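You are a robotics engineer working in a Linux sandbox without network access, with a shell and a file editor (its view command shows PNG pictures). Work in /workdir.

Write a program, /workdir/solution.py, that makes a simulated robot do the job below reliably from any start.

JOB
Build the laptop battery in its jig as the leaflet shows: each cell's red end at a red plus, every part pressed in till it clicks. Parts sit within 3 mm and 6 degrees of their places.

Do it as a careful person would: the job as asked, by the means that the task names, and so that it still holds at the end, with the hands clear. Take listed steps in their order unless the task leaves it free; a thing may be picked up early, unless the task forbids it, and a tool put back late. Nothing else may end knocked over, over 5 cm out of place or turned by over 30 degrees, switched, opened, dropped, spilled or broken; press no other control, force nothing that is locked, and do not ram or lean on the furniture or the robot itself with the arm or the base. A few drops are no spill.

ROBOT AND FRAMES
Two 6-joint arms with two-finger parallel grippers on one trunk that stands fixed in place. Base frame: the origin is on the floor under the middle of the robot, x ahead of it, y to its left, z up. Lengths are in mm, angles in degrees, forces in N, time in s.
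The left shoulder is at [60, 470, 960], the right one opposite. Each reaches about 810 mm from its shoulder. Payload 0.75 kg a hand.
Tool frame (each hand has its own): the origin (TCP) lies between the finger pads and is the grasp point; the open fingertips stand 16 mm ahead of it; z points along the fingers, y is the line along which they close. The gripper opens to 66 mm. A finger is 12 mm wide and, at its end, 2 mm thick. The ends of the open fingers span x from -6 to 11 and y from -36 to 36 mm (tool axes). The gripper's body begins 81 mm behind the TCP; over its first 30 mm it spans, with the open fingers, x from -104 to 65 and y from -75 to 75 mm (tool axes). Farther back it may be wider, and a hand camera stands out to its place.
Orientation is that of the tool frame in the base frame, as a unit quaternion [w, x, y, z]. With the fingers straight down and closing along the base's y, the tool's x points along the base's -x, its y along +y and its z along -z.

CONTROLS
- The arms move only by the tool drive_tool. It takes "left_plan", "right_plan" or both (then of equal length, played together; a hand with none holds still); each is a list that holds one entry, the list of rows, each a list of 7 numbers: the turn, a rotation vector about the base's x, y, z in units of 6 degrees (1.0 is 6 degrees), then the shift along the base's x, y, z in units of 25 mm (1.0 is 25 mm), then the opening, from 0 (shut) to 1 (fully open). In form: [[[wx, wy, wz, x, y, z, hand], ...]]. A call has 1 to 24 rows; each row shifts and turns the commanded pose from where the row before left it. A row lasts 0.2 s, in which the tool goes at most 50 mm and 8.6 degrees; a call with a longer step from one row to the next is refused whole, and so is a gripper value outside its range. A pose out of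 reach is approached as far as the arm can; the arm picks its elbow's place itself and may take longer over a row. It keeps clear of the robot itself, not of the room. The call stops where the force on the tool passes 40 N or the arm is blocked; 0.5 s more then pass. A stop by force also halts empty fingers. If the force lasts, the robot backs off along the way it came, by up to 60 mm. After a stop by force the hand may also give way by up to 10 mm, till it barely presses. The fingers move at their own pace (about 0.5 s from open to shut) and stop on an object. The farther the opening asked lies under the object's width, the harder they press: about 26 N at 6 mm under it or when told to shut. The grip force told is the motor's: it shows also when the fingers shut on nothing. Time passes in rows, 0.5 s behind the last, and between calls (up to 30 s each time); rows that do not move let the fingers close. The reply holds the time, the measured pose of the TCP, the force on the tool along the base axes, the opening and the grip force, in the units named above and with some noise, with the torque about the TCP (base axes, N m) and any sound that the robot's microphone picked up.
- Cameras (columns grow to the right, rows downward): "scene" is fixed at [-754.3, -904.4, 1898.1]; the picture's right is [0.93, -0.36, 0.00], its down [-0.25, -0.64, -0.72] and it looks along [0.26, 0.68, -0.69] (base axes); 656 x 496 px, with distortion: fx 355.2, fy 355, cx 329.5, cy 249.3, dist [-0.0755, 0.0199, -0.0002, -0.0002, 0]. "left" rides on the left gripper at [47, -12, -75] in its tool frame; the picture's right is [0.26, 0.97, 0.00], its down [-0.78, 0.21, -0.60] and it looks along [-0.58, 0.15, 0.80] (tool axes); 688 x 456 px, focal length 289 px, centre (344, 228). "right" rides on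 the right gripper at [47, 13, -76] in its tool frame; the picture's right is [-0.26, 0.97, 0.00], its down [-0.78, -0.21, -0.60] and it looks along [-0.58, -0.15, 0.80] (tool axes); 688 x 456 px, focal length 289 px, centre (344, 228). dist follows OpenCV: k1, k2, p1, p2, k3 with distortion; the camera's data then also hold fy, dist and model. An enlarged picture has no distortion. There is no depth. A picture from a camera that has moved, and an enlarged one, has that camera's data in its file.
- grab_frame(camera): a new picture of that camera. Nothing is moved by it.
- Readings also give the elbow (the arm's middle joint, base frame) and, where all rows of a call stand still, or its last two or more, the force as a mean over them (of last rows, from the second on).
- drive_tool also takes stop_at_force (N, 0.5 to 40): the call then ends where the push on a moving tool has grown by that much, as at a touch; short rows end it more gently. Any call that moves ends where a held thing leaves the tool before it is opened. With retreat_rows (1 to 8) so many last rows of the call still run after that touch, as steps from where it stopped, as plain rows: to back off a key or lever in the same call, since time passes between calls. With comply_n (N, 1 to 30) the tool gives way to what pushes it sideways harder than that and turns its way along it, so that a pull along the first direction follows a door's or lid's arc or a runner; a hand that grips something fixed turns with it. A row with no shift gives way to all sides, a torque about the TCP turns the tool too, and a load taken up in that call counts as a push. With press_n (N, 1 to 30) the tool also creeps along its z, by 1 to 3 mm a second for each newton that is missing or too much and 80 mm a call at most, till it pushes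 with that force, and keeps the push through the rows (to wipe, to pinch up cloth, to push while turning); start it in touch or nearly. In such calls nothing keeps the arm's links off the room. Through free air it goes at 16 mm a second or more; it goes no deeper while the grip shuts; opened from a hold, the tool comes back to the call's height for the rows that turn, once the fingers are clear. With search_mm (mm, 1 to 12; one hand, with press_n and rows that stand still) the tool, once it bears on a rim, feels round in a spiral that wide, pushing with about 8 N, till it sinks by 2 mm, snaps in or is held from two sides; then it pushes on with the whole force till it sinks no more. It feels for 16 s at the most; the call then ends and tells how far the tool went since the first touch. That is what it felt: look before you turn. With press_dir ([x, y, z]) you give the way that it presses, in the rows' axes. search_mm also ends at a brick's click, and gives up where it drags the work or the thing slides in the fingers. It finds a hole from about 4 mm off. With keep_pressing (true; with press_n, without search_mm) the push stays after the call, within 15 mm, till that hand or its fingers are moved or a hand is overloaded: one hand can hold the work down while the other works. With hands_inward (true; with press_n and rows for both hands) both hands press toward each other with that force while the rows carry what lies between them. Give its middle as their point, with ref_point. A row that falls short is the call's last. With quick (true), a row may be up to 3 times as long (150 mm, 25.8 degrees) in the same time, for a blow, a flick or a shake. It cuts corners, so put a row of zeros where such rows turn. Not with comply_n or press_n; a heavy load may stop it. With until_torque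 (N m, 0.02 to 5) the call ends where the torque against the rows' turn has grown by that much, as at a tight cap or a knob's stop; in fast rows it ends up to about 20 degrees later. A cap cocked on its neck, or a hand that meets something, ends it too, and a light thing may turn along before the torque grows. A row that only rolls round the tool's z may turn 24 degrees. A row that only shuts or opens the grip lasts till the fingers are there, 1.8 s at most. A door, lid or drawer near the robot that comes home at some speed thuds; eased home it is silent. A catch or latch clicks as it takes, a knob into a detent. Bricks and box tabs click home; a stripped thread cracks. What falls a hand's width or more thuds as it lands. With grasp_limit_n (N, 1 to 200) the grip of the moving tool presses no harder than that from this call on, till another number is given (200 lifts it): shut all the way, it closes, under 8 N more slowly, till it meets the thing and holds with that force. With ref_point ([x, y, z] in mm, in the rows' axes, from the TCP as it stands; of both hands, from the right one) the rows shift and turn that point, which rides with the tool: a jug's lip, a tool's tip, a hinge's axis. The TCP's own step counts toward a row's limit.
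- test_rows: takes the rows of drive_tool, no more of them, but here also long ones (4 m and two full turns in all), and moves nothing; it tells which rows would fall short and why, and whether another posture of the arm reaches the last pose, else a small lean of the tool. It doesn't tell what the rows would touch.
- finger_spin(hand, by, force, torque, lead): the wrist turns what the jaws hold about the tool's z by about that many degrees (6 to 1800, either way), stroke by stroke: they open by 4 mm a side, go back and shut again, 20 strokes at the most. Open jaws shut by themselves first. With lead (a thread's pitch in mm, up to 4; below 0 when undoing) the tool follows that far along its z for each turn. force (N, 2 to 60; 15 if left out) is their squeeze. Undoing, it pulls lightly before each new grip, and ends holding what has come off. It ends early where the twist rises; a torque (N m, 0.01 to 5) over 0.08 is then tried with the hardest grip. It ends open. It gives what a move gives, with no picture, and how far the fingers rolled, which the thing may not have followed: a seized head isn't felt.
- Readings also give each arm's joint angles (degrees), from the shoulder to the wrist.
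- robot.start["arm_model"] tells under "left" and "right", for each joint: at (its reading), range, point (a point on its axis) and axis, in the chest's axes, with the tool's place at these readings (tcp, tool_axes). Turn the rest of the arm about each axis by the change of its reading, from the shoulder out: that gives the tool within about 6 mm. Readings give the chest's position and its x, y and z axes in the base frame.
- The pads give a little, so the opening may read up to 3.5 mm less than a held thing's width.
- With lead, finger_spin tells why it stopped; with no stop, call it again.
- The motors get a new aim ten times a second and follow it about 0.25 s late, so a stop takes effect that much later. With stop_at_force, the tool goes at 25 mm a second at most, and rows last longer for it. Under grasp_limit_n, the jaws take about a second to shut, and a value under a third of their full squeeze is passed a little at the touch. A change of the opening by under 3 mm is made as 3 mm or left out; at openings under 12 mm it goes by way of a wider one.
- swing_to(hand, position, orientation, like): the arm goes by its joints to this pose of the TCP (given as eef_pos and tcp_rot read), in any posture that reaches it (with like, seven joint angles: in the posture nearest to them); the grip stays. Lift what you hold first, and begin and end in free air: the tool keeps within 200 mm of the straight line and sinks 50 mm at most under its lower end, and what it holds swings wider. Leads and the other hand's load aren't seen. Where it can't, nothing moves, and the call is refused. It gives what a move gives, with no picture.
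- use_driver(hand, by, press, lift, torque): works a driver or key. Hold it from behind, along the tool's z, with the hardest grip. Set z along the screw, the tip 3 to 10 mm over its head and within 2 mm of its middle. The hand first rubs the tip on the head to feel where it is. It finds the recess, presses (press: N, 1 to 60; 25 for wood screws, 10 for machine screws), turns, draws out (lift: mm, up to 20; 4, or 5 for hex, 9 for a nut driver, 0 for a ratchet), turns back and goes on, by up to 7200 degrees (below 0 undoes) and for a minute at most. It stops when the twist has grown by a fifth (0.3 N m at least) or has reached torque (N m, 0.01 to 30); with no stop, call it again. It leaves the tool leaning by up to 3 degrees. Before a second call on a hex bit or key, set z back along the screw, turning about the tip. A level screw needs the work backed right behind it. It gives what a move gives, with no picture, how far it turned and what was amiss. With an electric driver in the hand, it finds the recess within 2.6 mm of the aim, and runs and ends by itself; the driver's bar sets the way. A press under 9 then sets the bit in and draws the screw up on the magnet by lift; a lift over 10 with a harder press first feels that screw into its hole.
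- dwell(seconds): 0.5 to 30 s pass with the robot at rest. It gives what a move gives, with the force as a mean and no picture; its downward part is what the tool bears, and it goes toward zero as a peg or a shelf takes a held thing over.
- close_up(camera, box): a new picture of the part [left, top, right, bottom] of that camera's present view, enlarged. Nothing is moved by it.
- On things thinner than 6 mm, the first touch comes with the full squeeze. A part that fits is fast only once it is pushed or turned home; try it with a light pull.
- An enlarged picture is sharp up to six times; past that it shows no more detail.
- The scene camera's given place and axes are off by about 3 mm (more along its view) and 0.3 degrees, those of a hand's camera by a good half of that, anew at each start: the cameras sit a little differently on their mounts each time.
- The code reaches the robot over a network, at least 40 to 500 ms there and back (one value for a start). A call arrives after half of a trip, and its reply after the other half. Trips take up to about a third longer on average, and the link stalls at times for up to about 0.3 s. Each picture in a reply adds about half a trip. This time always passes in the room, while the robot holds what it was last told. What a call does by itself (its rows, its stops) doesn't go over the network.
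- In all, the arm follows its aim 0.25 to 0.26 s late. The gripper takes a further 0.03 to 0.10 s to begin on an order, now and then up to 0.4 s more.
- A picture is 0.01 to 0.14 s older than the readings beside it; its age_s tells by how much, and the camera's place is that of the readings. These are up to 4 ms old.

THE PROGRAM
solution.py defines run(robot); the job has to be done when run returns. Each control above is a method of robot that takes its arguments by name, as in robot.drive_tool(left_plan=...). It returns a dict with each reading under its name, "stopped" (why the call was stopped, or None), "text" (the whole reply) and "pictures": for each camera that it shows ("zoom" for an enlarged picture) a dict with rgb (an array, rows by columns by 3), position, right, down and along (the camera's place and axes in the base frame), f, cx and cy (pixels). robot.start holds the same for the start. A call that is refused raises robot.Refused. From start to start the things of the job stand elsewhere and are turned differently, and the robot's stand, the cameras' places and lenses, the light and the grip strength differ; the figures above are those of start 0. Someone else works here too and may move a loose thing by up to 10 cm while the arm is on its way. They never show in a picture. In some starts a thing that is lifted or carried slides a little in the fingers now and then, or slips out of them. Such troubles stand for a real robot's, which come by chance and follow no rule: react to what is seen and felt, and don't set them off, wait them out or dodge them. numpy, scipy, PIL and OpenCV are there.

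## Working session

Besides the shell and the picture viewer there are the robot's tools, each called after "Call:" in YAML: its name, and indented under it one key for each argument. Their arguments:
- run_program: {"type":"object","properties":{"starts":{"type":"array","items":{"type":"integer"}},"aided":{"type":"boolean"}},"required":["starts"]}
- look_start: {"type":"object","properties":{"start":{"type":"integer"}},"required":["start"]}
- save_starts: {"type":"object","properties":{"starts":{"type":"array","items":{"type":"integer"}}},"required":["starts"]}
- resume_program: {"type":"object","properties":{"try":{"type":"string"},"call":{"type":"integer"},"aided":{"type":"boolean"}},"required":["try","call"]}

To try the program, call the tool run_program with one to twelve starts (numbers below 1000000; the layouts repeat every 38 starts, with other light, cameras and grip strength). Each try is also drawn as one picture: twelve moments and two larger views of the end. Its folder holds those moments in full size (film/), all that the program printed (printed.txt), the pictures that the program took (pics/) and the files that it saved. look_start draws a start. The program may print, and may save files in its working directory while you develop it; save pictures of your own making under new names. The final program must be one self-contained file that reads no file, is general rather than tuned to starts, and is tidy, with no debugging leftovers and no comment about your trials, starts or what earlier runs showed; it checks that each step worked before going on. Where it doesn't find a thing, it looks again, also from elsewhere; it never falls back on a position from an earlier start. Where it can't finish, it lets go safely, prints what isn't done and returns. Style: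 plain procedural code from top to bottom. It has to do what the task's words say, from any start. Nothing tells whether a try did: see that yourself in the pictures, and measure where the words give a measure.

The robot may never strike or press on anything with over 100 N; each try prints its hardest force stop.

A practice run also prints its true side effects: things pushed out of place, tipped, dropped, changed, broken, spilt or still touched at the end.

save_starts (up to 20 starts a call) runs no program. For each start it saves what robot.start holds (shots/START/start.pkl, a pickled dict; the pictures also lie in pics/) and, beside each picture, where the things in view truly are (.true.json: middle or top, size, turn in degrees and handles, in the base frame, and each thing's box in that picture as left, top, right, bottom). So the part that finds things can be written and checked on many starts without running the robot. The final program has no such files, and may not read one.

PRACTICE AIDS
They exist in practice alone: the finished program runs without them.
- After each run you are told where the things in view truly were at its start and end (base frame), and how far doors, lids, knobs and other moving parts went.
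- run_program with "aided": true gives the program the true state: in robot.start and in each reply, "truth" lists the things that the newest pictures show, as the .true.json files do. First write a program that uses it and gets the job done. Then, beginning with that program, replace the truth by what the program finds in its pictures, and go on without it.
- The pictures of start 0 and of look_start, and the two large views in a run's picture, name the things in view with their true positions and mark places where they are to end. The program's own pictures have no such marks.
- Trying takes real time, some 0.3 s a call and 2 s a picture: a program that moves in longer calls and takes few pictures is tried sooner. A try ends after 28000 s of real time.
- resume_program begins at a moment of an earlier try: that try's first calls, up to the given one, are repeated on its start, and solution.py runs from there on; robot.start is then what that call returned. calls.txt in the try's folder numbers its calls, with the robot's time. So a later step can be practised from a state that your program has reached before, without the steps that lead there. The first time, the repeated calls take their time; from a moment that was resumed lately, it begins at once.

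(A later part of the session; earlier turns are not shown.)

```bash
cd /workdir && cat src/e_look.py src/f_find.py
```

```text
# ---------------------------------------------------------------- getting about

DOWN = euler("Y", 180)


def placed(parts):
    return [solid for part in parts for solid in moved(KINDS[part["kind"]]["solids"], part["T"])]


def load_solids(arm):
    """What the hand holds, in the tool's frame."""
    return moved(KINDS[arm["holds"]["kind"]]["solids"], arm["grasp"]) if arm["holds"] else []


def link_solids(arm, q):
    """The upper arm and the forearm."""
    T = base_pose(arm)
    axes = link_axes(arm, q + arm["errors"][6:12])[0][:2]
    joints = arm["shoulder"] + np.cumsum(np.vstack([np.zeros(3), axes * arm["lengths"][:2, None]]), 0)
    side = unit(np.cross(*axes))
    rings = [circle(55, 4) @ (side, np.cross(side, axis)) for axis in axes]
    return moved([loft(a + r, b + r, False) for a, b, r in zip(joints, joints[1:], rings)], T)


def arm_solids(arm):
    return moved(finger_solids(arm["width"]) + BODY, tool_pose(arm)) + link_solids(arm, arm["q"])


def lying(arm):
    """The parts whose places are known and that are in no hand."""
    return [part for part in arm["parts"] if part is not arm["holds"] and part is not arm["other"]["holds"]]


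def scenery(arm, but=None):
    stand = moved(STAND, base_pose(arm))
    return TABLE + FIXTURES + SHELL + stand + placed(part for part in lying(arm) if part is not but)


def surroundings(arm):
    """All that the hand must keep clear of."""
    other = arm["other"]
    return scenery(arm) + arm_solids(other) + moved(load_solids(other), tool_pose(other))


def hand_points(arm):
    return np.vstack([skin(finger_solids(arm["width"]) + load_solids(arm), 9), skin(BODY, 24)])


def travel(robot, arm, goal):
    """Go through free air to the joint angles goal, by a raised or drawn-back way if the direct one is not clear.

    Tells whether the hand got there."""
    points, around, ends = hand_points(arm), surroundings(arm), np.array([arm["q"], goal])
    end_poses = tool_pose(arm, ends)
    end_room = clearance(apply(end_poses, points), around, 25).min(1)
    best = None
    for back, lift in [(back, lift) for back in (0, 70, 140) for lift in (0, 3, 6, 10, 15, 22, 30)]:
        drawn = np.clip(joints_for(arm, backed(end_poses, back)), arm["low"], arm["high"]) if back else ends
        corners = np.vstack([ends[0], drawn[0], drawn - (0, lift, 0, 0, 0, 0), drawn[1], goal])
        path = np.vstack([np.linspace(a, b, 2 + int(np.abs(b - a) @ (9, 9, 8, 4, 4, 4) / 36))[1:]
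                          for a, b in zip(corners, corners[1:]) if np.any(a != b)] or [goal])
        poses = tool_pose(arm, path)
        room = clearance(apply(poses, points), around, 25).min(1)
        from_ends = np.linalg.norm(poses[:, None, :3, 3] - end_poses[:, :3, 3], axis=2)
        lack = (np.minimum((end_room - 1 + 0.15 * from_ends).min(1), 22) - room).max()
        if best is None or lack < best[0]:
            best = lack, room.min(), path
        if lack <= 0:
            break
    trace("travel", arm, best, end_room, back, lift)
    if best[1] < min(end_room[0] - 2, end_room[1] - 2, 6):
        return False
    follow(robot, arm, best[2])
    return gap(tool_pose(arm), end_poses[1])[0] < 15


def park(robot, arm):
    side = np.sign(arm["shoulder"][1])
    goal = backward(arm, frame(DOWN, arm["shoulder"] + (260, 20 * side, 20)))
    if np.abs(arm["q"] - goal)[:3].max() > 6:
        goal[5] = arm["q"][5].clip(-90, 90)
        travel(robot, arm, goal)


# ---------------------------------------------------------------- looking

def camera_pose(arm, q=None, errors=None):
    return tool_pose(arm, q, errors) @ arm["mount"]


def view_of(picture, T, covers):
    tone = cv2.GaussianBlur(np.sqrt(picture["rgb"].astype(np.float32) + 8), (0, 0), 0.6)
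    return {"rgb": picture["rgb"], "tone": tone, "f": picture["f"], "c": np.array([picture["cx"], picture["cy"]]),
            "T": T, "covers": covers, "kept": {}}


def measure_mount(arm, picture):
    """Find from the fingers in a picture how the camera truly sits on the hand."""
    u, _, v = np.linalg.svd(np.array([picture["right"], picture["down"], picture["along"]]).T)
    given = inv(forward(arm, arm["q"])) @ frame(u @ v, picture["position"])
    fingers = moved(finger_solids(arm["width"]), inv(given))
    found = fit(fingers, [view_of(picture, np.eye(4), [])], np.eye(4), doubt(0.15, 1.8))
    trace("mount", arm, found)
    if found["share"] >= arm.get("mount_share", 0):
        arm["mount"], arm["mount_share"] = given @ inv(found["T"]), found["share"]
    arm["lens"] = {"f": picture["f"], "c": np.array([picture["cx"], picture["cy"]])}


def take_view(robot, arm):
    """A new picture from the hand's camera, placed where the arm believes the camera to be."""
    reply = robot.grab_frame(camera=arm["hand"])
    listen(arm, reply)
    keep = np.exp(-np.abs(arm["q"] - arm["seen_at"]).sum() / 50)
    fading = np.r_[np.ones(12), np.full(6, keep)]
    arm["errors"], arm["doubt"] = arm["errors"] * fading, arm["doubt"] * np.outer(fading, fading)
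    arm["doubt"][12:, 12:] += (1.02 - keep ** 2) * DRIFT
    arm["seen_at"] = arm["q"]
    return placed_view(arm, view_of(reply["pictures"][arm["hand"]], None, []))


def placed_view(arm, view):
    own = moved(finger_solids(arm["width"]), tool_pose(arm))
    return {**view, "T": camera_pose(arm), "covers": own + arm_solids(arm["other"]), "q": arm["q"]}


def sway(arm):
    """How each of the arm's errors moves the scene before its camera."""
    others = camera_pose(arm, errors=arm["errors"] + 1e-4 * np.eye(18))
    return numbers_of(camera_pose(arm) @ inv(others)).T / 1e-4


def learn(arm, found):
    """Correct the arm's errors by where a picture shows the jig."""
    truly = inv(found["T"]) @ camera_pose(arm)
    before, P = arm["errors"], arm["doubt"]
    for _ in range(3):
        H = sway(arm)
        C = H @ P @ H.T
        K = P @ H.T @ np.linalg.inv(C)
        arm["errors"] = before + K @ (numbers_of(camera_pose(arm) @ inv(truly)) + H @ (arm["errors"] - before))
    arm["doubt"] = P - K @ (C - found["cov"]) @ K.T


def look(robot, arm):
    """Take a picture and sharpen the arm's knowledge of its place by the jig and the board in it."""
    view = take_view(robot, arm)
    H = sway(arm)
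    cov = H @ arm["doubt"] @ H.T
    covered = {**view, "covers": view["covers"] + placed(arm["parts"])}
    found = fit(SHELL + FIXTURES, [covered], np.eye(4), cov, 800 if cov[3:, 3:].trace() > 4 else 0)
    trace("look", arm, view, found)
    if found["seen"] > 40 and found["share"] > 0.5 and found["surprise"] < 45:
        learn(arm, found)
    carry(arm)
    return placed_view(arm, view)


def find_jig(arm, view):
    """The first fix, from the six red pluses in the shell. Tells whether it was found."""
    r, g, b = np.moveaxis(view["rgb"].astype(float), 2, 0)
    _, _, stats, centres = cv2.connectedComponentsWithStats(((r > 1.6 * g + 10) & (r > 1.6 * b + 10)).astype(np.uint8))
    spots = on_level(view, centres[(stats[:, 4] > 5) & (stats[:, 4] < 400)], 3)
    guesses = {}
    for a in spots:
        for c in spots:
            d = c - a
            if abs(np.linalg.norm(d) - 71) < 11 and d[1] > abs(d[0]):
                R = euler("Z", np.degrees(np.arctan2(-d[0], d[1])))
                for plus in PLUSES:
                    T = frame(R, a - R @ plus)
                    miss = np.linalg.norm(apply(T, PLUSES)[:, None] - spots, axis=2).min(1)
                    guesses[tuple(np.round(T[:2, 3] / 12))] = (np.clip(1 - miss / 12, 0, 1).sum(), T)
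    best = sorted((guess for guess in guesses.values() if guess[0] > 2.5), key=lambda guess: -guess[0])[:3]
    fits = [fit(SHELL + FIXTURES, [view], T, doubt((3, 3, 1.5), (2, 3, 9)), 2500) for _, T in best]
    found = max(fits, key=lambda f: f["share"], default=None)
    trace("jig", arm, view, found)
    if not found or found["share"] < 0.55 or found["seen"] < 200:
        return False
    learn(arm, found)
    return True


def look_pose(arm, points, distances, avoid=(), face=UP, leans=(0, 18, 36)):
    """Joint angles near the present ones from which the camera sees these points well, or None.

    The line of sight keeps away from those of the views in avoid, and shows a face with this normal or its back."""
    points = np.array(points, float).reshape(-1, 3)
    middle = points.mean(0)
    ways = [(way, lean) for lean in leans for way in range(0, 360 if lean else 1, 45)]
    tilts = turn(np.array([np.radians(lean) * euler("Z", way)[0] for way, lean in ways]))
    R = (tilts[:, None] @ euler("Z", np.arange(0, 360, 20)[:, None]) @ DOWN).reshape(-1, 3, 3)
    eye = {**arm["lens"], "T": arm["mount"]}
    aims = unit(rays(eye, eye["c"] * [(1, 0.3), (1, 0.5)]))
    T = np.concatenate([frame(R, middle - R @ (arm["mount"][:3, 3] + far * aim)) for far in distances for aim in aims])
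    q = joints_for(arm, T)
    sight = unit(middle - apply(T, arm["mount"][:3, 3]))
    cost = strain(arm, q) + np.abs(q - arm["q"]) @ (1, 1, 1, 0.6, 0.6, 0.5) / 200 + 2 * (1 + sight[:, 2])
    cost += np.repeat(np.arange(len(distances)), 2 * len(R)) * 0.4 + 12 * np.clip(0.52 - np.abs(sight @ face), 0, 1)
    for view in avoid:
        apart = np.degrees(np.arccos(np.clip(sight @ unit(middle - view["T"][:3, 3]), -1, 1)))
        cost += 3 * np.clip(1 - apart / 32, 0, 1)
    T, q, cost = (a[np.isfinite(cost)] for a in (T, q, cost))
    if not len(q):
        return None
    eye["covers"] = finger_solids(arm["width"]) + load_solids(arm)
    rough = (points[None] + np.vstack([np.eye(3)[:2], -np.eye(3)[:2]])[:, None] * 7).reshape(-1, 3)
    cost += 6 * (1 - visible(eye, apply(inv(T), rough).reshape(-1, 3)).reshape(len(T), -1).mean(1))
    hand, around, other = hand_points(arm), surroundings(arm), arm_solids(arm["other"])
    for i in np.argsort(cost)[:150]:
        blocked = hidden(points, apply(T[i], arm["mount"][:3, 3]), other).mean()
        if blocked < 0.3 and clearance(apply(T[i], hand), around, 20).min() > 16:
            return q[i]
    return None


def look_at(robot, arm, points, distances, avoid=(), face=UP):
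    """A view of these points by this arm, or None if it cannot get one."""
    park(robot, arm["other"])
    q = look_pose(arm, points, distances, avoid, face)
    if q is None:
        return None
    if arm["opening"] < WIDEST:
        set_fingers(robot, arm, WIDEST)
    return look(robot, arm) if travel(robot, arm, q) else None


def look_from_nearer(robot, arms, points, distances, avoid=(), face=UP):
    """A view of these points by the nearer arm, else by the other one."""
    for arm in sorted(arms, key=lambda arm: reach_to(arm, np.mean(points, 0))):
        view = look_at(robot, arm, points, distances, avoid, face)
        if view:
            return view
    return None


def get_bearings(robot, arm):
    """Find the jig, and learn the arm's errors from views of it from several sides. Tells whether it was found."""
    park(robot, arm["other"])
    for x, y in ((0, 0), (0, 110), (0, -110), (60, 0), (-60, 0), (60, 150), (60, -150), (-60, 150), (-60, -150)):
        q = look_pose(arm, PLUSES + (x, y, 0), (300, 260), leans=(0, 15))
        if q is not None and travel(robot, arm, q):
            measure_mount(arm, robot.grab_frame(camera=arm["hand"])["pictures"][arm["hand"]])
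            if find_jig(arm, take_view(robot, arm)):
                break
    else:
        return False
    if arm["other"]["doubt"][3, 3] > 1000:
        arm["other"]["errors"][:6] = arm["errors"][:6]
    views = []
    for y, far in ((0, 230), (60, 180), (-60, 180), (0, 190)):
        view = look_at(robot, arm, PLUSES * (1, 0.5, 1) + (0, y, 0), (far, far + 50), views[-2:])
        if view:
            views.append(view)
            note_parts(arm, views)
    return True


# ---------------------------------------------------------------- finding the parts

def colours(view):
    """Each pixel's kind of colour, with what the hands and the jig account for marked as covered."""
    if "colours" not in view["kept"]:
        r, g, b = np.moveaxis(view["tone"] ** 2 - 4, 2, 0)
        r, b = r / g, b / g
        grey = (np.abs(r - 1.03) < 0.12) & (b > 0.78) & (b < 1.08)
        kinds = np.select([(r < 0.68) & (b < 0.92) & (b - r > 0.09), (r > 1.5) & (b > 0.68), (r > 1.05) & (b < 0.74),
                           (r + b > 2.12) & (b > 1.12) & (b > r), grey & (g > 135), grey, r < 0.91], range(7), OTHER)
        h, w = kinds.shape
        X = on_level(view, np.stack(np.meshgrid(np.arange(1.5, w, 4), np.arange(1.5, h, 4)), -1), 0).reshape(-1, 3)
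        near = np.abs(X[:, :2]).max(1) < 330

        def shade(solids, where):
            mask = np.zeros(len(X), np.uint8)
            mask[where] = hidden(X[where], view["T"][:3, 3], solids, 1.0)
            return cv2.resize(mask.reshape(-(-h // 4), -1), (w, h)) > 0

        kinds[(kinds == DARK) & shade(OUTLINE, near) | (kinds == LIGHT) & shade(FIXTURES[1:], near)] = COVERED
        kinds[shade(view["covers"], slice(None))] = COVERED
        view["kept"]["colours"] = np.pad(kinds.astype(np.uint8), 1, constant_values=COVERED)
    return view["kept"]["colours"]


def paint_match(kind, views, T):
    """For poses T of a part: how well the pictures show its colours (-1 to 1), and what share of them is in view."""
    paint = KINDS[kind]["paint"]
    wanted = paint[:, 6].astype(int)
    marks = np.eye(9) * 2 - 1
    marks[:, COVERED] = marks[:LIGHT, LIGHT] = marks[:, OTHER] = marks[LIGHT, DARK] = marks[GROUND, :GROUND] = 0
    marks[GROUND, KINDS[kind]["key"]] = -1
    X, normals = apply(T, paint[:, :3]), paint[:, 3:6] @ np.swapaxes(T[..., :3, :3], -1, -2)
    total, count, facing_any, shown_any = 0, 3, False, False
    for view in views:
        picture = colours(view)
        uv = np.round(project(view, X) + 1).clip(0, np.array(picture.shape[::-1]) - 1).astype(int)
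        seen = picture[uv[..., 1], uv[..., 0]]
        slant = (normals * unit(view["T"][:3, 3] - X)).sum(-1)
        weight = np.where(wanted == GROUND, 0.6 * (np.abs(slant) < 0.55), np.clip(2 * slant - 0.4, 0, 1))
        total = total + (weight * marks[wanted, seen]).sum(-1)
        count = count + (weight * np.where(seen == COVERED, 0.15, 1)).sum(-1)
        facing_any, shown_any = facing_any | (weight > 0.5), shown_any | (weight > 0.3) & (seen != COVERED)
    return total / count, (shown_any & facing_any).sum(-1) / np.maximum(facing_any.sum(-1), 1)


def ground_level(X):
    return np.where((np.abs(X[..., 0] - 45) < 150) & (np.abs(X[..., 1]) < 320), 0.0, -8.0)


def rest_poses(kind, roll, places, floor=-8.0):
    """Poses of a part that lies rolled this way at places (x, y, heading): flat, or tipped over the board's edge."""
    size = np.abs(euler("Y", roll)) @ KINDS[kind]["half"] * (0.01 if kind == "cell" else 1, 1, 1)
    feet = np.array([(x, y, 0) for x in (-1, 0, 1) for y in np.linspace(-1, 1, 7)]) * size
    steps = np.linspace(-1, 1, 9)
    slopes = np.array([(x, y, 0) for x in steps for y in steps]) * np.minimum(8 / size, 0.6)
    heading = euler("Z", places[:, 2:])
    ground = np.maximum(ground_level(apply(frame(heading, places), feet)), floor)
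    heights = (ground[:, None] - slopes @ feet.T).max(2) + 0.2 * np.abs(slopes).sum(1)
    tilt = turn(np.arctan(np.cross(slopes[heights.argmin(1)], UP)))
    return frame(heading @ tilt @ euler("Y", roll), np.c_[places[:, :2], heights.min(1) + size[2]])


def rough_pose(kind, views, spot, roll, floor):
    """The pose near a spot, lying rolled this way, at which a part's colours match the pictures best."""
    rng = np.random.default_rng(0)
    reach = 0.6 * KINDS[kind]["half"][1] + 4
    best = np.array([(*spot[:2], 0)])
    for share in (1, 0.25, 0.12, 0.06, 0.04):
        tries = 1500 if share == 1 else 500
        places = best[rng.integers(len(best), size=tries)]
        slides = rng.normal(size=(tries, 1)) * reach * (rng.random((tries, 1)) < 0.4)
        places = places + euler("Z", places[:, 2:])[:, :, 1] * slides + np.outer(rng.random(tries) < 0.2, (0, 0, 180))
        places = np.vstack([best, places + rng.normal(size=(tries, 3)) * share * (reach, reach, 120 * share ** 0.3)])
        T = rest_poses(kind, roll, places, floor)
        score = paint_match(kind, views, T)[0]
        order = np.argsort(-score)
        best = places[order[:12]]
    return score[order[0]], T[order[0]]


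def fit_part(kind, views, T, cov, others=(), tries=600):
    """Fit a part's edges to the pictures and judge the result by its edges and its colours."""
    around = FIXTURES + SHELL + placed(others)
    near = [s for s in around if np.abs(s["corners"].mean(0) - T[:3, 3]).max() < np.ptp(s["corners"], axis=0).max() + 140]
    if kind == "cell":
        cov = cov * np.outer(*[(1, 0.01, 1, 1, 1, 1)] * 2)
    found = fit(KINDS[kind]["solids"], [{**v, "covers": v["covers"] + near} for v in views], T, cov, tries)
    found["paint"], found["shown"] = paint_match(kind, views, found["T"])
    found["good"] = found["paint"] > 0.4 and found["share"] > (0.72 if kind == "connector" else 0.55) and found["seen"] > 20
    return found


def merit(found):
    return found["share"] + found["paint"] / 2


def identify(kind, views, spot, others):
    """The best fit of a part of this kind near a spot, however it lies there, on the table or on something."""
    raised = clearance(np.array([(*spot[:2], 4)]), OUTLINE + placed(others))[0] < 4
    guesses = [rough_pose(kind, views, spot, roll, floor)
               for roll in KINDS[kind]["rolls"] for floor in ((3, 12, 20) if raised else (-8,))]
    guesses.sort(key=lambda guess: -guess[0])
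    fits = []
    for score, T in guesses[:3]:
        if score > max(0.25, guesses[0][0] - 0.25):
            found = fit_part(kind, views, T, doubt((4, 9, 4), 2.5), others)
            fits.append(fit_part(kind, views, found["T"], doubt((4, 9, 4), 2.5), others))
    return max(fits, key=merit, default=None)


def print_evidence(kind, views, T, others):
    """Above zero if the views show print where it belongs on a part that lies at T, below zero if that place is blank."""
    middle, long, short, normal = (np.array(a, float) for a in KINDS[kind]["print"])
    u, v = np.meshgrid(*(np.linspace(-1, 1, int(4 * np.linalg.norm(a))) for a in (long, short)))
    shading = np.stack([np.ones_like(u), u, v, u * u, u * v, v * v], -1).reshape(-1, 6)
    evidence = 0.0
    for pose in T @ KINDS[kind]["same"]:
        X = apply(pose, middle + u[..., None] * long + v[..., None] * short)
        for view in views:
            sight = view["T"][:3, 3] - X.mean((0, 1))
            if (unit(sight) @ pose[:3, :3] @ normal > 0.33 and np.linalg.norm(sight) < 320
                    and visible(view, X[::3, ::3].reshape(-1, 3), FIXTURES + TABLE + SHELL + placed(others)).mean() > 0.9):
                tone = cv2.remap(view["tone"][..., 0], project(view, X).astype(np.float32), None, cv2.INTER_LINEAR).ravel()
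                grain = np.abs(tone - shading @ np.linalg.lstsq(shading, tone, rcond=None)[0]).mean() / tone.mean()
                trace("grain", kind, grain)
                evidence += np.clip(np.log(grain / 0.013 + 1e-6), -1, 2)
    return evidence


def in_zone(arm, X):
    """Which points lie over that part of the table on which the arms work."""
    x, y, _ = np.moveaxis(apply(inv(base_pose(arm)), X), -1, 0)
    return (x > 230) & (x < 690) & (np.abs(y) < 620) & (np.abs(X[..., 1]) < 540)


def well_seen(view, X):
    sight = X - view["T"][:3, 3]
    far = np.linalg.norm(sight, axis=1)
    return (far < 480) & (-sight[:, 2] > 0.5 * far)


def spots_of(arm, kind, view):
    """Places on the table where a picture shows a patch of a part's main colour, the largest first."""
    half = np.sort(KINDS[kind]["half"])
    mask = cv2.morphologyEx((colours(view) == KINDS[kind]["key"]).astype(np.uint8), cv2.MORPH_OPEN, np.ones((2, 2)))
    _, _, stats, centres = cv2.connectedComponentsWithStats(mask)
    X = on_level(view, centres[1:] - 1, 6)
    area = stats[1:, 4] * ((X - view["T"][:3, 3]) @ view["T"][:3, 2] / view["f"]) ** 2 / (4 * half[1] * half[2])
    ok = (area > 0.05) & (area < 3.5) & well_seen(view, X) & in_zone(arm, X)
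    return X[ok][np.argsort(-area[ok])]


def missing(parts):
    return [kind for kind, count in COUNTS.items() if sum(part["kind"] == kind for part in parts) < count]


def forget(parts, part):
    parts[:] = [each for each in parts if each is not part]


def note_parts(arm, views, false=(), thorough=False):
    """Bring the list of parts up to date with the last of these views. Tells the places that deserve a closer look.

    A part is not listed again at a place where one in false was, and a plainer kind displaces a less plain one. The
    shell's gleam has the connector's colour, so only a thorough search looks for that in the shell."""
    parts, view, hints = arm["parts"], views[-1], []
    for part in lying(arm):
        paint, shown = paint_match(part["kind"], [view], part["T"])
        if not part["seated"] and paint < 0 and shown > 0.8 and well_seen(view, part["T"][None, :3, 3])[0]:
            trace("gone", part, paint)
            forget(parts, part)
    for kind in missing(parts):
        half, plainer = KINDS[kind]["half"], list(COUNTS)[:list(COUNTS).index(kind) + 1]
        spots = spots_of(arm, kind, view)
        if kind == "connector" and not thorough:
            spots = spots[clearance(spots, OUTLINE) > 8]
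        for spot in spots[:8]:
            known = placed([part for part in parts if part["seated"] or part["kind"] in plainer]
                           + [part for part in false if part["kind"] == kind])
            if kind not in missing(parts) or clearance(spot[None], known)[0] < 3:
                continue
            earlier = [v for v in views[:-1] if visible(v, spot[None] + UP * 4)[0] and well_seen(v, spot[None])[0]]
            found = identify(kind, earlier[-2:] + [view], spot, parts)
            trace("spot", kind, spot, found)
            if not found or found["paint"] < 0.3 or found["share"] < 0.4 and found["seen"] > 20:
                continue
            if not in_zone(arm, found["T"][:3, 3]) or np.linalg.norm(found["T"][:3, 3] - spot) > half[1] + 25:
                continue
            core = apply(found["T"], np.outer(np.linspace(-0.9, 0.9, 15), (0, half[1], 0)))
            if found["good"] and found["shown"] > 0.8 and clearance(core, FIXTURES[1:] + known).min() > 0.4 * half.min():
                new = {"kind": kind, "T": found["T"], "seated": False, "cov": None}
                for part in lying(arm):
                    if not part["seated"] and clearance(np.r_[part["T"][:2, 3], found["T"][2, 3]], placed([new])) < 0:
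                        forget(parts, part)
                parts.append(new)
            else:
                hints.append((kind, found["T"][:3, 3]))
    return hints


def loose(parts, kind):
    return [part for part in parts if part["kind"] == kind and not part["seated"]]


def others(arm, part):
    return [each for each in arm["parts"] if each is not part]


def misfit(part, seat):
    """How far the ends or the top of a part lie from where they would be in this seat."""
    kind = KINDS[part["kind"]]
    marks = kind["half"] * np.array([(0, -1, 0), (0, 1, 0), (0, 0, 1)])
    return np.linalg.norm(apply(part["T"] @ kind["same"], marks) - apply(seat, marks), axis=2).max(1).min()


def search(robot, arms, kind, near, false):
    """Look over the table, outward from a place, for the missing parts; once more and closer for one of this kind."""
    arm, parts = arms[0], arms[0]["parts"]
    grid = np.array([(x, y, 5) for x in range(-220, 331, 55) for y in range(-495, 496, 55)], float)
    square = np.array([(x, y, 0) for x in (-1, 1) for y in (-1, 1)])
    for far in (270, 190):
        targets, hints, followed, views, last = grid[in_zone(arm, grid)], [], [], [], near
        while missing(parts) and (hints or len(targets)):
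            if hints:
                name, spot = hints.pop(0)
                if name not in missing(parts) or any(np.linalg.norm(spot - done) < 30 for done in followed):
                    continue
                followed.append(spot)
                size = KINDS[name]["half"][1]
                view = look_from_nearer(robot, arms, spot + square * 0.7 * size, np.add((150, 210), size), views[-1:])
            else:
                i = np.argmin(np.linalg.norm(targets - near, axis=1) + np.linalg.norm(targets - last, axis=1))
                last, group = targets[i], targets[np.linalg.norm(targets - targets[i], axis=1) < far / 3]
                targets = np.delete(targets, i, axis=0)
                view = look_from_nearer(robot, arms, group, (far, far + 60))
            trace("search", arm, view, len(targets))
            if view:
                views = views[-4:] + [view]
                hints += note_parts(arm, views, false, far < 200)
                shown = visible(view, (targets[:, None] + square * 30).reshape(-1, 3)).reshape(-1, 4).all(1)
                targets = targets[~(shown & well_seen(view, targets))]
        if loose(parts, kind):
            return
        false = ()


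def inspect(robot, arms, part, seat):
    """Look at a part closely from several sides to learn just how it lies. If it is not there, strike it off the list."""
    name, kind, arm = part["kind"], KINDS[part["kind"]], arms[0]
    views, rest, length = [], others(arm, part), kind["half"][1]
    part["cov"] = None
    while len(views) < (3 if part["cov"] is None else 5):
        face = part["T"][:3, :3] @ kind["print"][3] if "print" in kind else UP
        points = apply(part["T"], np.outer((-1, 0, 1), (0, length, 0)))
        view = look_from_nearer(robot, arms, points, np.add((135, 170, 230), 0.6 * length), views, face)
        if not view:
            break
        views.append(view)
        found = fit_part(name, views[-3:], part["T"], doubt(3, 2), rest)
        if not found["good"] or found["share"] < 0.78:
            anew = identify(name, views[-3:], part["T"][:3, 3], rest)
            found = anew if anew and merit(anew) > merit(found) else found
        trace("seen", arm, view, found, part)
        if not found["good"] or clearance(found["T"][:3, 3], placed(rest)) < 0:
            if found["paint"] < 0.15 and found["shown"] > 0.7:
                break
            continue
        part["T"], part["cov"], evidence = found["T"], found["cov"], np.inf
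        if "print" in kind:
            flip = frame(kind["flip"])
            evidence = np.subtract(*(print_evidence(name, views, T, rest) for T in (part["T"], part["T"] @ flip)))
            trace("evidence", evidence)
            if evidence < (-1.5 if misfit(part, seat) < 3 else 0):
                part["T"] = part["T"] @ flip
        if misfit(part, seat) < 3 or len(views) > 1 and abs(evidence) > 1.5:
            break
    if part["cov"] is None:
        forget(arm["parts"], part)
    for count in range(len(views)):
        note_parts(arm, views[:count + 1])


def in_seat(robot, arms, part, seat, clicked):
    """Whether a close look shows a part in the seat it was laid in. After a click it need only not show it empty."""
    kind = KINDS[part["kind"]]
    if misfit(part, seat) > 4:
        return False
    points = apply(seat, np.outer((-1, 0, 1), (0, kind["half"][1], 0)))
    view = look_from_nearer(robot, arms, points, np.add((135, 170, 230), 0.6 * kind["half"][1]))
    if not view:
        return clicked
    found = fit_part(part["kind"], [view], part["T"], doubt(1, 0.8), others(arms[0], part))
    trace("seen", arms[0], view, found, part)
    if clicked:
        return found["paint"] > 0 or found["shown"] < 0.3
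    if found["good"] and found["share"] > 0.75:
        part["T"] = found["T"]
        return True
    return False


def find_part(robot, arms, kind, seat, near):
    """The loose part of this kind that lies nearest to a place, exactly known, or None if none can be found."""
    parts, false = arms[0]["parts"], []
    for _ in range(8):
        if kind in missing(parts):
            search(robot, arms, kind, near, false)
        part = min(loose(parts, kind), key=lambda part: np.linalg.norm(part["T"][:3, 3] - near), default=None)
        if part is None or part["cov"] is not None:
            return part
        inspect(robot, arms, part, seat)
        near = part["T"][:3, 3]
        if part["cov"] is None:
            false.append(part)
        elif any(part is each for each in parts):
            return part
    return None
```

```bash
cd /workdir && cat src/g_plan.py src/i_main.py xc.py
```

```text
# ---------------------------------------------------------------- choosing grasps

PAD = np.array([(x, 0, TIP - z) for x in np.arange(-1, 8.1) for z in np.arange(0.25, 7, 0.5)])
HAND_OVER = 3.0                                           # what passing a part to the other hand costs


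def hold_cost(kind, grip, G):
    """How poor these grasps are: by little of the pads on the part, far from its middle, or with the camera at its end."""
    _, middle, half, _, _ = grip
    area = (np.abs(apply(G, PAD) - middle) <= half).all(-1).sum(-1) / 2
    inside = apply(inv(G), np.vstack([s["corners"] for s in KINDS[kind]["solids"]]))
    fits = (np.abs(inside[..., 0]).max(-1) > 50) & (np.abs(G[:, 1, 2]) < 0.72) | (inside[..., 2].min(-1) > -35)
    end_on = np.clip(np.abs(unit(apply(G, (47, 0, -76)))[:, 1]) - 0.8, 0, 1)
    cost = 3 * np.exp(-area / 14) + (np.linalg.norm(apply(G, TIPS), axis=-1) / 55) ** 2 + 10 * end_on
    return np.where(fits & (area >= 5), cost, np.inf)


def grasps_of(kind):
    """All ways to pinch a part: the tool's poses in the part's frame, the widths, and the costs."""
    if "grasps" not in KINDS[kind]:
        found = []
        for grip in KINDS[kind]["grips"]:
            axis, middle, half, places, depths = grip
            closing = np.eye(3)[axis]
            first = np.roll(np.eye(3), axis - 1, axis=0)
            R = turn(np.radians(np.arange(0, 360, 15))[:, None] * closing) @ first
            R = np.vstack([R, R @ euler("Z", 180)])
            G = np.vstack([frame(R, np.add(middle, (0, y, 0)) + R @ (depth * UP - TIPS)) for y in places for depth in depths])
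            if len(KINDS[kind]["same"]) > 2:
                G = G[G[:, 2, 2] < 0]
            cost = hold_cost(kind, grip, G)
            found.append([a[np.isfinite(cost)] for a in (G, np.full(len(G), 2.0 * half[axis]), cost)])
        KINDS[kind]["grasps"] = [np.concatenate(a) for a in zip(*found)]
    return KINDS[kind]["grasps"]


def finger_points(step):
    """Points on the shut hand, dense at the fingertips, and for each the way it goes when the hand opens."""
    fingers = finger_solids(0.1)
    fine, coarse = skin(fingers[::3], step), skin(fingers, 5 * step)
    X = np.vstack([fine[fine[:, 2] > TIP - 18], coarse[coarse[:, 2] <= TIP - 18]])
    body = skin(BODY, 45)
    ways = np.outer(np.r_[np.sign(X[:, 1]), np.zeros(len(body))], (0, 1, 0))
    return np.vstack([X, body]), ways


HAND, OPENS = finger_points(3.0)


def hand_room(T, openings, solids, most=6.0):
    """How far the hand stays from the solids at each of these poses. Its body is given a wider berth."""
    X = HAND + OPENS * (np.broadcast_to(openings, len(T))[:, None, None] / 2 + 0.5)
    berth = np.clip((TIP - 15 - HAND[:, 2]) / 10, 0, 9)
    return (clearance(X @ np.swapaxes(T[:, :3, :3], 1, 2) + T[:, None, :3, 3], solids, most + 9) - berth).min(1)


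def posture_cost(arm, T, away):
    """The cost of standing at these poses, and of standing a little way off them."""
    here, there = (strain(arm, joints_for(arm, pose)) for pose in (T, frame(p=away) @ T))
    return np.maximum(here, there)


def best_few(cost, most):
    order = np.argsort(cost)[:most]
    return order[np.isfinite(cost[order])]


def pick_costs(arm, part, G, widths, hold):
    """The cost of taking the lying part with each grasp, and how wide to open for it."""
    T = part["T"] @ G
    cost, openings = np.full(len(G), np.inf), np.minimum(widths + 12, WIDEST)
    lowest = apply(T, np.array([(-1.5, 0, TIP), (8.6, 0, TIP)]))[..., 2].min(-1) - np.abs(T[:, 2, 1]) * widths / 2
    i = np.flatnonzero((T[:, 2, 2] < -0.3) & (lowest > part["T"][2, 3] - 22))
    cost[i] = posture_cost(arm, T[i], 25 * UP) + 1 + T[i, 2, 2] + 2 * T[i, 2, 1] ** 2
    i = best_few(cost + hold, 700)
    around = scenery(arm, part)
    ground = hand_room(T[i], openings[i], around[:2])
    i, ground = i[ground > -0.1], ground[ground > -0.1]
    checked = np.full(len(G), np.inf)
    for margin in (6, 2.5) if len(i) else ():
        opening = np.minimum(widths[i] + 2 * margin, WIDEST)
        room = np.minimum(hand_room(T[i], opening, around[2:]), hand_room(T[i], widths[i], around[2:]) + 1)
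        room = np.minimum(room, hand_room(T[i] @ frame(p=-14 * UP), opening, around[2:]) - 1)
        total = np.where(room > 0, cost[i] + 2 * np.clip(1 - room / 3, 0, 1) + (6 - margin) / 4, np.inf)
        better = total < checked[i]
        checked[i[better]], openings[i[better]] = total[better], opening[better]
    return checked, openings


def place_costs(arm, part, seat, G, widths, hold, spare=0):
    """The cost of putting the part into its seat with each grasp, and the height at which to let go."""
    kind = KINDS[part["kind"]]
    T = seat @ G
    cost, heights = np.full(len(G), np.inf), np.zeros(len(G))
    i = np.flatnonzero(T[:, 2, 2] < -0.3)
    cost[i] = posture_cost(arm, T[i], (kind["rim"] + 15) * UP) + 1 + T[i, 2, 2]
    i = best_few(cost + hold, 500)
    around, checked = scenery(arm, part), np.full(len(G), np.inf)
    for height in np.arange(0, kind["drop"] + spare + 0.1) if len(i) else ():
        raised = shifted(T[i], height * UP)
        room = np.minimum(hand_room(raised, widths[i] - 1, around), hand_room(raised, widths[i] + 3, around))
        total = np.where(room > 0.3, cost[i] + np.clip(1 - room / 1.5, 0, 1) + 0.25 * height + 0.4 * (height > 0), np.inf)
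        better = total < checked[i]
        checked[i[better]], heights[i[better]] = total[better], height
    return checked, heights


def sharing_costs(grasp, width, G, widths):
    """The cost of the other hand's holding the part by each of G while one hand has it by grasp."""
    cost = np.full(len(G), np.inf)
    T = inv(grasp) @ G
    i = np.flatnonzero(T[:, 2, 2] < 0.55)
    if len(i):
        hand = finger_solids(width) + finger_solids(min(width + 12, WIDEST)) + BODY
        room = hand_room(T[i], np.minimum(widths[i] + 12, WIDEST), hand, 14)
        cost[i] = np.where(room > 4, HAND_OVER + 1.5 * np.clip(1 - room / 14, 0, 1) + np.clip(T[i, 2, 2], 0, 1), np.inf)
    return cost


def meeting(giver, given, taker, taken):
    """The cost and the part's pose of a place where both hands can hold it by these grasps, low over the table."""
    R = Rotation.random(5000, random_state=0).as_matrix()
    downs = np.maximum((R @ given[:3, 2])[:, 2], (R @ taken[:3, 2])[:, 2])
    across = np.sign(giver["shoulder"][1]) * (R @ (taken[:3, 2] - given[:3, 2]))[:, 1]
    R = R[(downs < 0.1) & (across > 0)]
    base = base_pose(giver)
    spots = [(*apply(base, (x, y, 0))[:2], z) for x in (330, 400, 470) for y in (-90, 0, 90) for z in (65, 95, 135)]
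    T = np.vstack([frame(R, spot) for spot in spots])
    cost = T[:, 2, 3] / 100 + 0.6 * (np.abs(T[:, 0, 3] - 9) < 60) * (np.abs(T[:, 1, 3]) < 150)
    for arm, G in ((giver, given), (taker, taken)):
        i = np.flatnonzero(np.isfinite(cost))
        cost[i] += posture_cost(arm, T[i] @ G, -50 * (T[i] @ G)[:, :3, 2]) if len(i) else 0
    i = best_few(cost, 150)
    for G in (given, taken) if len(i) else ():
        cost[i[hand_room(T[i] @ G, 40, scenery(giver), 15) < 12]] = np.inf
    i = i[np.argmin(cost[i])] if len(i) else 0
    return cost[i], T[i]


def spread_out(G, cost, most):
    """The cheapest grasps that differ clearly from each other."""
    chosen = []
    for i in best_few(cost, 400):
        if len(chosen) < most and all(np.dot(gap(G[i], G[j]), (1 / 20, 1 / 40)) > 1 for j in chosen):
            chosen.append(i)
    return chosen


def plan(arms, part, seat, shunned, most_passes=2):
    """The cheapest way to bring a part to its seat: its cost, and a list of holds that is empty if there is no way.

    Holds like those in shunned cost more."""
    same = KINDS[part["kind"]]["same"]
    G, widths, hold = grasps_of(part["kind"])
    G, widths, hold = (same[:, None] @ G).reshape(-1, 4, 4), np.tile(widths, len(same)), np.tile(hold, len(same))

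    def link(arm, i, **more):
        return {"arm": arm, "grasp": G[i], "width": widths[i], **more}

    holds, ends, firsts, routes = {}, {}, [], []
    for arm in arms:
        hand = arm["hand"]
        holds[hand] = hold + sum(2.0 * (np.dot((1 / 8, 1 / 20), gap(bad["grasp"], G)) < 1)
                                 for bad in shunned if bad["arm"] is arm)
        seating = place_costs(arm, part, seat, G, widths, holds[hand])[0]
        ends[hand] = holds[hand] + np.tile(seating.reshape(len(same), -1).min(0), len(same))
        if arm["holds"] is part:
            first = {"arm": arm, "grasp": inv(arm["grasp"]), "width": arm["pinch"]}
            firsts.append((0.0, first))
            routes.append((placing(arm, seat)[0], [first]))
        elif arm["other"]["holds"] is not part:
            cost, openings = pick_costs(arm, part, G, widths, holds[hand])
            i = np.argmin(cost + ends[hand])
            routes.append((cost[i] + ends[hand][i], [link(arm, i, opening=openings[i])]))
            cost += holds[hand]
            firsts += [(cost[i], link(arm, i, opening=openings[i])) for i in spread_out(G, cost, 8)]
    best = min(routes, key=lambda route: route[0])
    for passes in range(1, most_passes + 1):
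        routes = []
        for cost, first in firsts:
            arm, other = first["arm"], first["arm"]["other"]
            if cost + passes * (HAND_OVER + 1) >= best[0]:
                continue
            if passes == 1:
                total, i = np.full(len(G), np.inf), best_few(ends[other["hand"]], 1200)
                total[i] = cost + ends[other["hand"]][i] + sharing_costs(first["grasp"], first["width"], G[i], widths[i])
                routes += [(total[j], [first, link(other, j)]) for j in spread_out(G, total, 3)]
                continue
            i = best_few(holds[other["hand"]] + np.random.default_rng(0).random(len(G)), 900)
            middle = cost + holds[other["hand"]][i] + sharing_costs(first["grasp"], first["width"], G[i], widths[i])
            i, middle = i[np.isfinite(middle)], middle[np.isfinite(middle)]
            for last in spread_out(G, ends[arm["hand"]], 3) if len(i) else ():
                total = middle + ends[arm["hand"]][last] + sharing_costs(G[last], widths[last], G[i], widths[i])
                routes += [(total[j], [first, link(other, i[j]), link(arm, last)]) for j in best_few(total, 1)]
        for cost, route in sorted(routes, key=lambda route: route[0])[:14]:
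            for a, b in zip(route, route[1:]):
                if cost + 0.65 < best[0]:
                    extra, b["meeting"] = meeting(a["arm"], a["grasp"], b["arm"], b["grasp"])
                    cost += extra
                else:
                    cost = np.inf
            best = min(best, (cost, route), key=lambda route: route[0])
    trace("plan", part, best)
    return best if np.isfinite(best[0]) else (np.inf, [])


def placing(arm, seat):
    """For the part as it is held: the cost of seating it, which way round it goes in, and the height of release."""
    same = KINDS[arm["holds"]["kind"]]["same"]
    cost, heights = place_costs(arm, arm["holds"], seat, same @ inv(arm["grasp"]), np.full(len(same), arm["pinch"]), 0, 2)
    i = np.argmin(cost)
    return cost[i], seat @ same[i], heights[i]


# ---------------------------------------------------------------- the job

ASIDES = [(0, 0), (0, 0), (0.7, 0.7), (-0.7, -0.7), (0.7, -0.7), (-0.7, 0.7)]
PRESSES = [(0, 33), (0.7, 33), (-0.7, 33), (0, 42)]       # where along a part, and how hard at most


def build(robot, arms, kind, seat):
    """Bring one part of this kind into its seat and make it click. Tells whether that is done."""
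    part, shunned, clicks = None, [], clicks_heard(arms)
    misses = presses = slides = 0
    for _ in range(36):
        holder = next((arm for arm in arms if arm["holds"]), None)
        if not holder:
            clicked, pressed = clicks_heard(arms) > clicks, presses == len(PRESSES)
            laid = part is not None and (clicked or not pressed) and in_seat(robot, arms, part, seat, clicked)
            if not laid:
                part = find_part(robot, arms, kind, seat, (part["T"] if part else seat)[:3, 3])
                if part is None:
                    return False
                laid = misfit(part, seat) < (8 if clicked else 4)
            trace("off", misfit(part, seat), laid, clicked, presses)
            if laid and clicked:
                part["T"], part["seated"] = seat, True
                return True
            if laid and not pressed:
                part["T"] = shifted(seat, np.clip(part["T"][:3, 3] - seat[:3, 3], (-2, -2, 0), (2, 2, 2.5)))
                press(robot, arms, part, *PRESSES[presses])
                presses += 1
                continue
        _, route = plan(arms, part, seat, shunned)
        if not route and holder:
            put_down(robot, holder)
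        elif not route:
            slides += 1
            if slides > 6 or not draw_nearer(robot, arms, part, seat) and slides > 2:
                return False
        elif not holder:
            if pick(robot, route[0]["arm"], part, route[0]):
                presses, clicks = 0, clicks_heard(arms)
            else:
                shunned.append(route[0])
        elif len(route) > 1:
            if not hand_over(robot, holder, route[1]):
                shunned.append(route[1])
        elif not insert(robot, holder, seat, ASIDES[misses % len(ASIDES)]):
            misses += 1
            if misses % 4 == 0 and holder["holds"]:
                shunned.append(route[0])
                put_down(robot, holder)
    return False


def run(robot):
    arms, parts, steps = [new_arm(robot.start, hand) for hand in ("right", "left")], [], list(STEPS)
    for arm, other in zip(arms, arms[::-1]):
        arm["other"], arm["parts"] = other, parts
        measure_mount(arm, robot.start["pictures"][arm["hand"]])
    if all(get_bearings(robot, arm) for arm in arms):
        search(robot, arms, steps[0][0], np.zeros(3), ())
        while steps and build(robot, arms, *steps[0]):
            trace("=========", steps[0][0], steps[0][1][:3, 3])
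            steps.pop(0)
    else:
        print("The jig was not found.")
    for arm in arms:
        if arm["holds"]:
            put_down(robot, arm)
    for arm in arms:
        park(robot, arm)
    print("Not done: " + ", ".join(kind for kind, _ in steps) if steps else "The battery is built.")


import pickle,time
R_=[None]
def say(*a): print(*a,file=open('trace.txt','a'))
def deg(T): return numbers_of(T)*np.r_[[57.3]*3,1,1,1]
def fs(f): return 'share %.2f seen %d sur %.1f'%(f['share'],f['seen'],f['surprise'])+(' paint %.2f/%.2f'%(f['paint'],f['shown']) if 'paint' in f else '')
def tip(arm): return apply(tool_pose(arm),TIPS)
def desc(l):
    G=l['grasp']; return '%s w%.0f tip%s a%s'%(l['arm']['hand'][0],l['width'],np.round(apply(G,TIPS)).astype(int).tolist(),np.round(G[:3,2],1).tolist())+(' @%s'%np.round(l['meeting'][:3,3]).astype(int).tolist() if 'meeting' in l else '')
def trace(tag,*a):
    robot=R_[0]; n=robot.n
    if tag in('look','jig') and a[2]:
        arm,view,found=a; bad=not(found["seen"] > 40 and found["share"] > 0.5 and found["surprise"] < 45)
        say(n,'      ',tag,arm['hand'][0],np.round(arm['q']),fs(found),deg(found['T']),'BADLOOK' if bad else '')
        if bad: keep('badlook',arm,view)
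    elif tag=='replies':
        for r in a[1]:
            h=[l for l in r['text'].split('\n') if l.startswith('heard')]
            if h or r['stopped']: say(n,'  !!',h,r['stopped'],a[0]['hand'],tip(a[0]),a[0]['force'])
    elif tag=='refused': say(n,'       refused',a[1])
    elif tag=='mount': say(n,'       mount',a[0]['hand'],fs(a[1]),deg(a[1]['T']))
    elif tag=='travel':
        if a[1][0]>0: say(n,'   TRAVEL lack %.1f room %.1f'%a[1][:2],a[2],a[0]['hand'])
    elif tag=='settle': say(n,'       settle',a[0]*np.r_[[57.3]*3,1,1,1])
    elif tag=='plan': say(n,'PLAN',a[0]['kind'],a[0]['T'][:3,3],'%.1f'%a[1][0],' | '.join(map(desc,a[1][1])))
    elif tag=='held':
        arm,view,f,start=a; k=arm['holds']['kind']; g=inv(tool_pose(arm))@f['T']
        say(n,'   held',start,fs(f),'w',arm['width'],'d',deg(g@inv(arm['first_grasp']))[:3],g[:3,3]-arm['first_grasp'][:3,3],'at',f['T'][:3,3],true(k,f['T'][:3,3])); keep('held',arm,view,kind=k,P=f['T'])
    elif tag=='pick':
        arm,view,f,p=a; say(n,'   pick',fs(f),f['T'][:3,3],true(p['kind'],f['T'][:3,3])); keep('pick',arm,view,kind=p['kind'],P=f['T'])
    elif tag=='offer':
        arm,view,f,p=a; say(n,'   offer',fs(f),deg(inv(p['T'])@f['T']),f['T'][:3,3],true(p['kind'],f['T'][:3,3])); keep('offer',arm,view,kind=p['kind'],P=f['T'])
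    elif tag=='shell': say(n,'       shell',fs(a[0]),deg(a[0]['T']))
    elif tag=='push': say(n,'     push',a[1],'tip',tip(a[0]),'F',a[0]['force'])
    elif tag=='touch': say(n,'     touch',a[1],'tip',tip(a[0]),'F',a[0]['force'])
    elif tag=='lower':
        arm,T,seat=a; rel=lambda P:deg(frame(p=-seat[:3,3])@P@frame(seat[:3,:3].T))
        say(n,'     lower want',rel(T@arm['grasp'])[[0,4,5]],'is',rel(arm['holds']['T']),'F',arm['force'])
    elif tag=='spot':
        if a[2]: say(n,'       spot',a[0],a[1],fs(a[2]),a[2]['T'][:3,3])
    elif tag=='grain': pass
    elif tag=='gone': say(n,'   GONE',a[0]['kind'],a[0]['T'][:3,3],a[1])
    elif tag=='search': say(n,'   search',a[1] and a[1]['T'][:3,3],'left',a[2],missing(a[0]['parts'])); keep('search',a[0],a[1])
    elif tag=='seen':
        arm,view,f,p=a; say(n,'   seen',p['kind'],fs(f),deg(f['T']),true(p['kind'],f['T'][:3,3])); keep('seen',arm,view,kind=p['kind'],P=f['T'])
    elif tag=='=========': say(n,tag,*a,'cpu %.0f'%time.process_time(),'t',robot.t)
    else: say(n,tag,*a)
def keep(tag,arm,v,**more):
    if v and v.get('kept',{}).get('logged')!=tag:
        v['kept']['logged']=tag
        pickle.dump((tag,R_[0].n,arm['hand'],{**{k:v[k] for k in('f','c','T','covers','q')},'png':cv2.imencode('.png',v['rgb'])[1],**more}),open('log.pkl','ab'))
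NAME={'cell':'battery cell','plate':'contact plate','controller':'controller board','connector':'battery connector','lid':'battery lid'}
class Spy:
    def __init__(s,r):
        s.r=r; s.start=r.start; s.Refused=r.Refused; s.n=0; s.t=0; s.truth=r.start.get('truth',[]); R_[0]=s
        sh=[t['centre'] for t in s.truth if t['name']=='battery shell']; s.O=np.array(sh[0])-[9,0,10] if sh else None
        np.set_printoptions(suppress=True,precision=2,linewidth=200)
    def __getattr__(s,k):
        def f(**kw):
            s.n+=1; r=getattr(s.r,k)(**kw); s.t=r.get('time_s',s.t)
            if r.get('truth'): s.truth=r['truth']
            return r
        return f
def true(kind,P):
    robot=R_[0]; c=[t for t in robot.truth if t['name']==NAME[kind]]
    if not c or robot.O is None: return ''
    t=min(c,key=lambda t:np.linalg.norm(np.array(t['centre'])-robot.O-P)); return 'true %s %s/%s'%((np.array(t['centre'])-robot.O).astype(int).tolist(),t['yaw'],t.get('tilt'))
run_=run
def run(robot):
    import os; say({k:v for k,v in os.environ.items() if 'THREADS' in k},cv2.getNumThreads())
    run_(Spy(robot))
```

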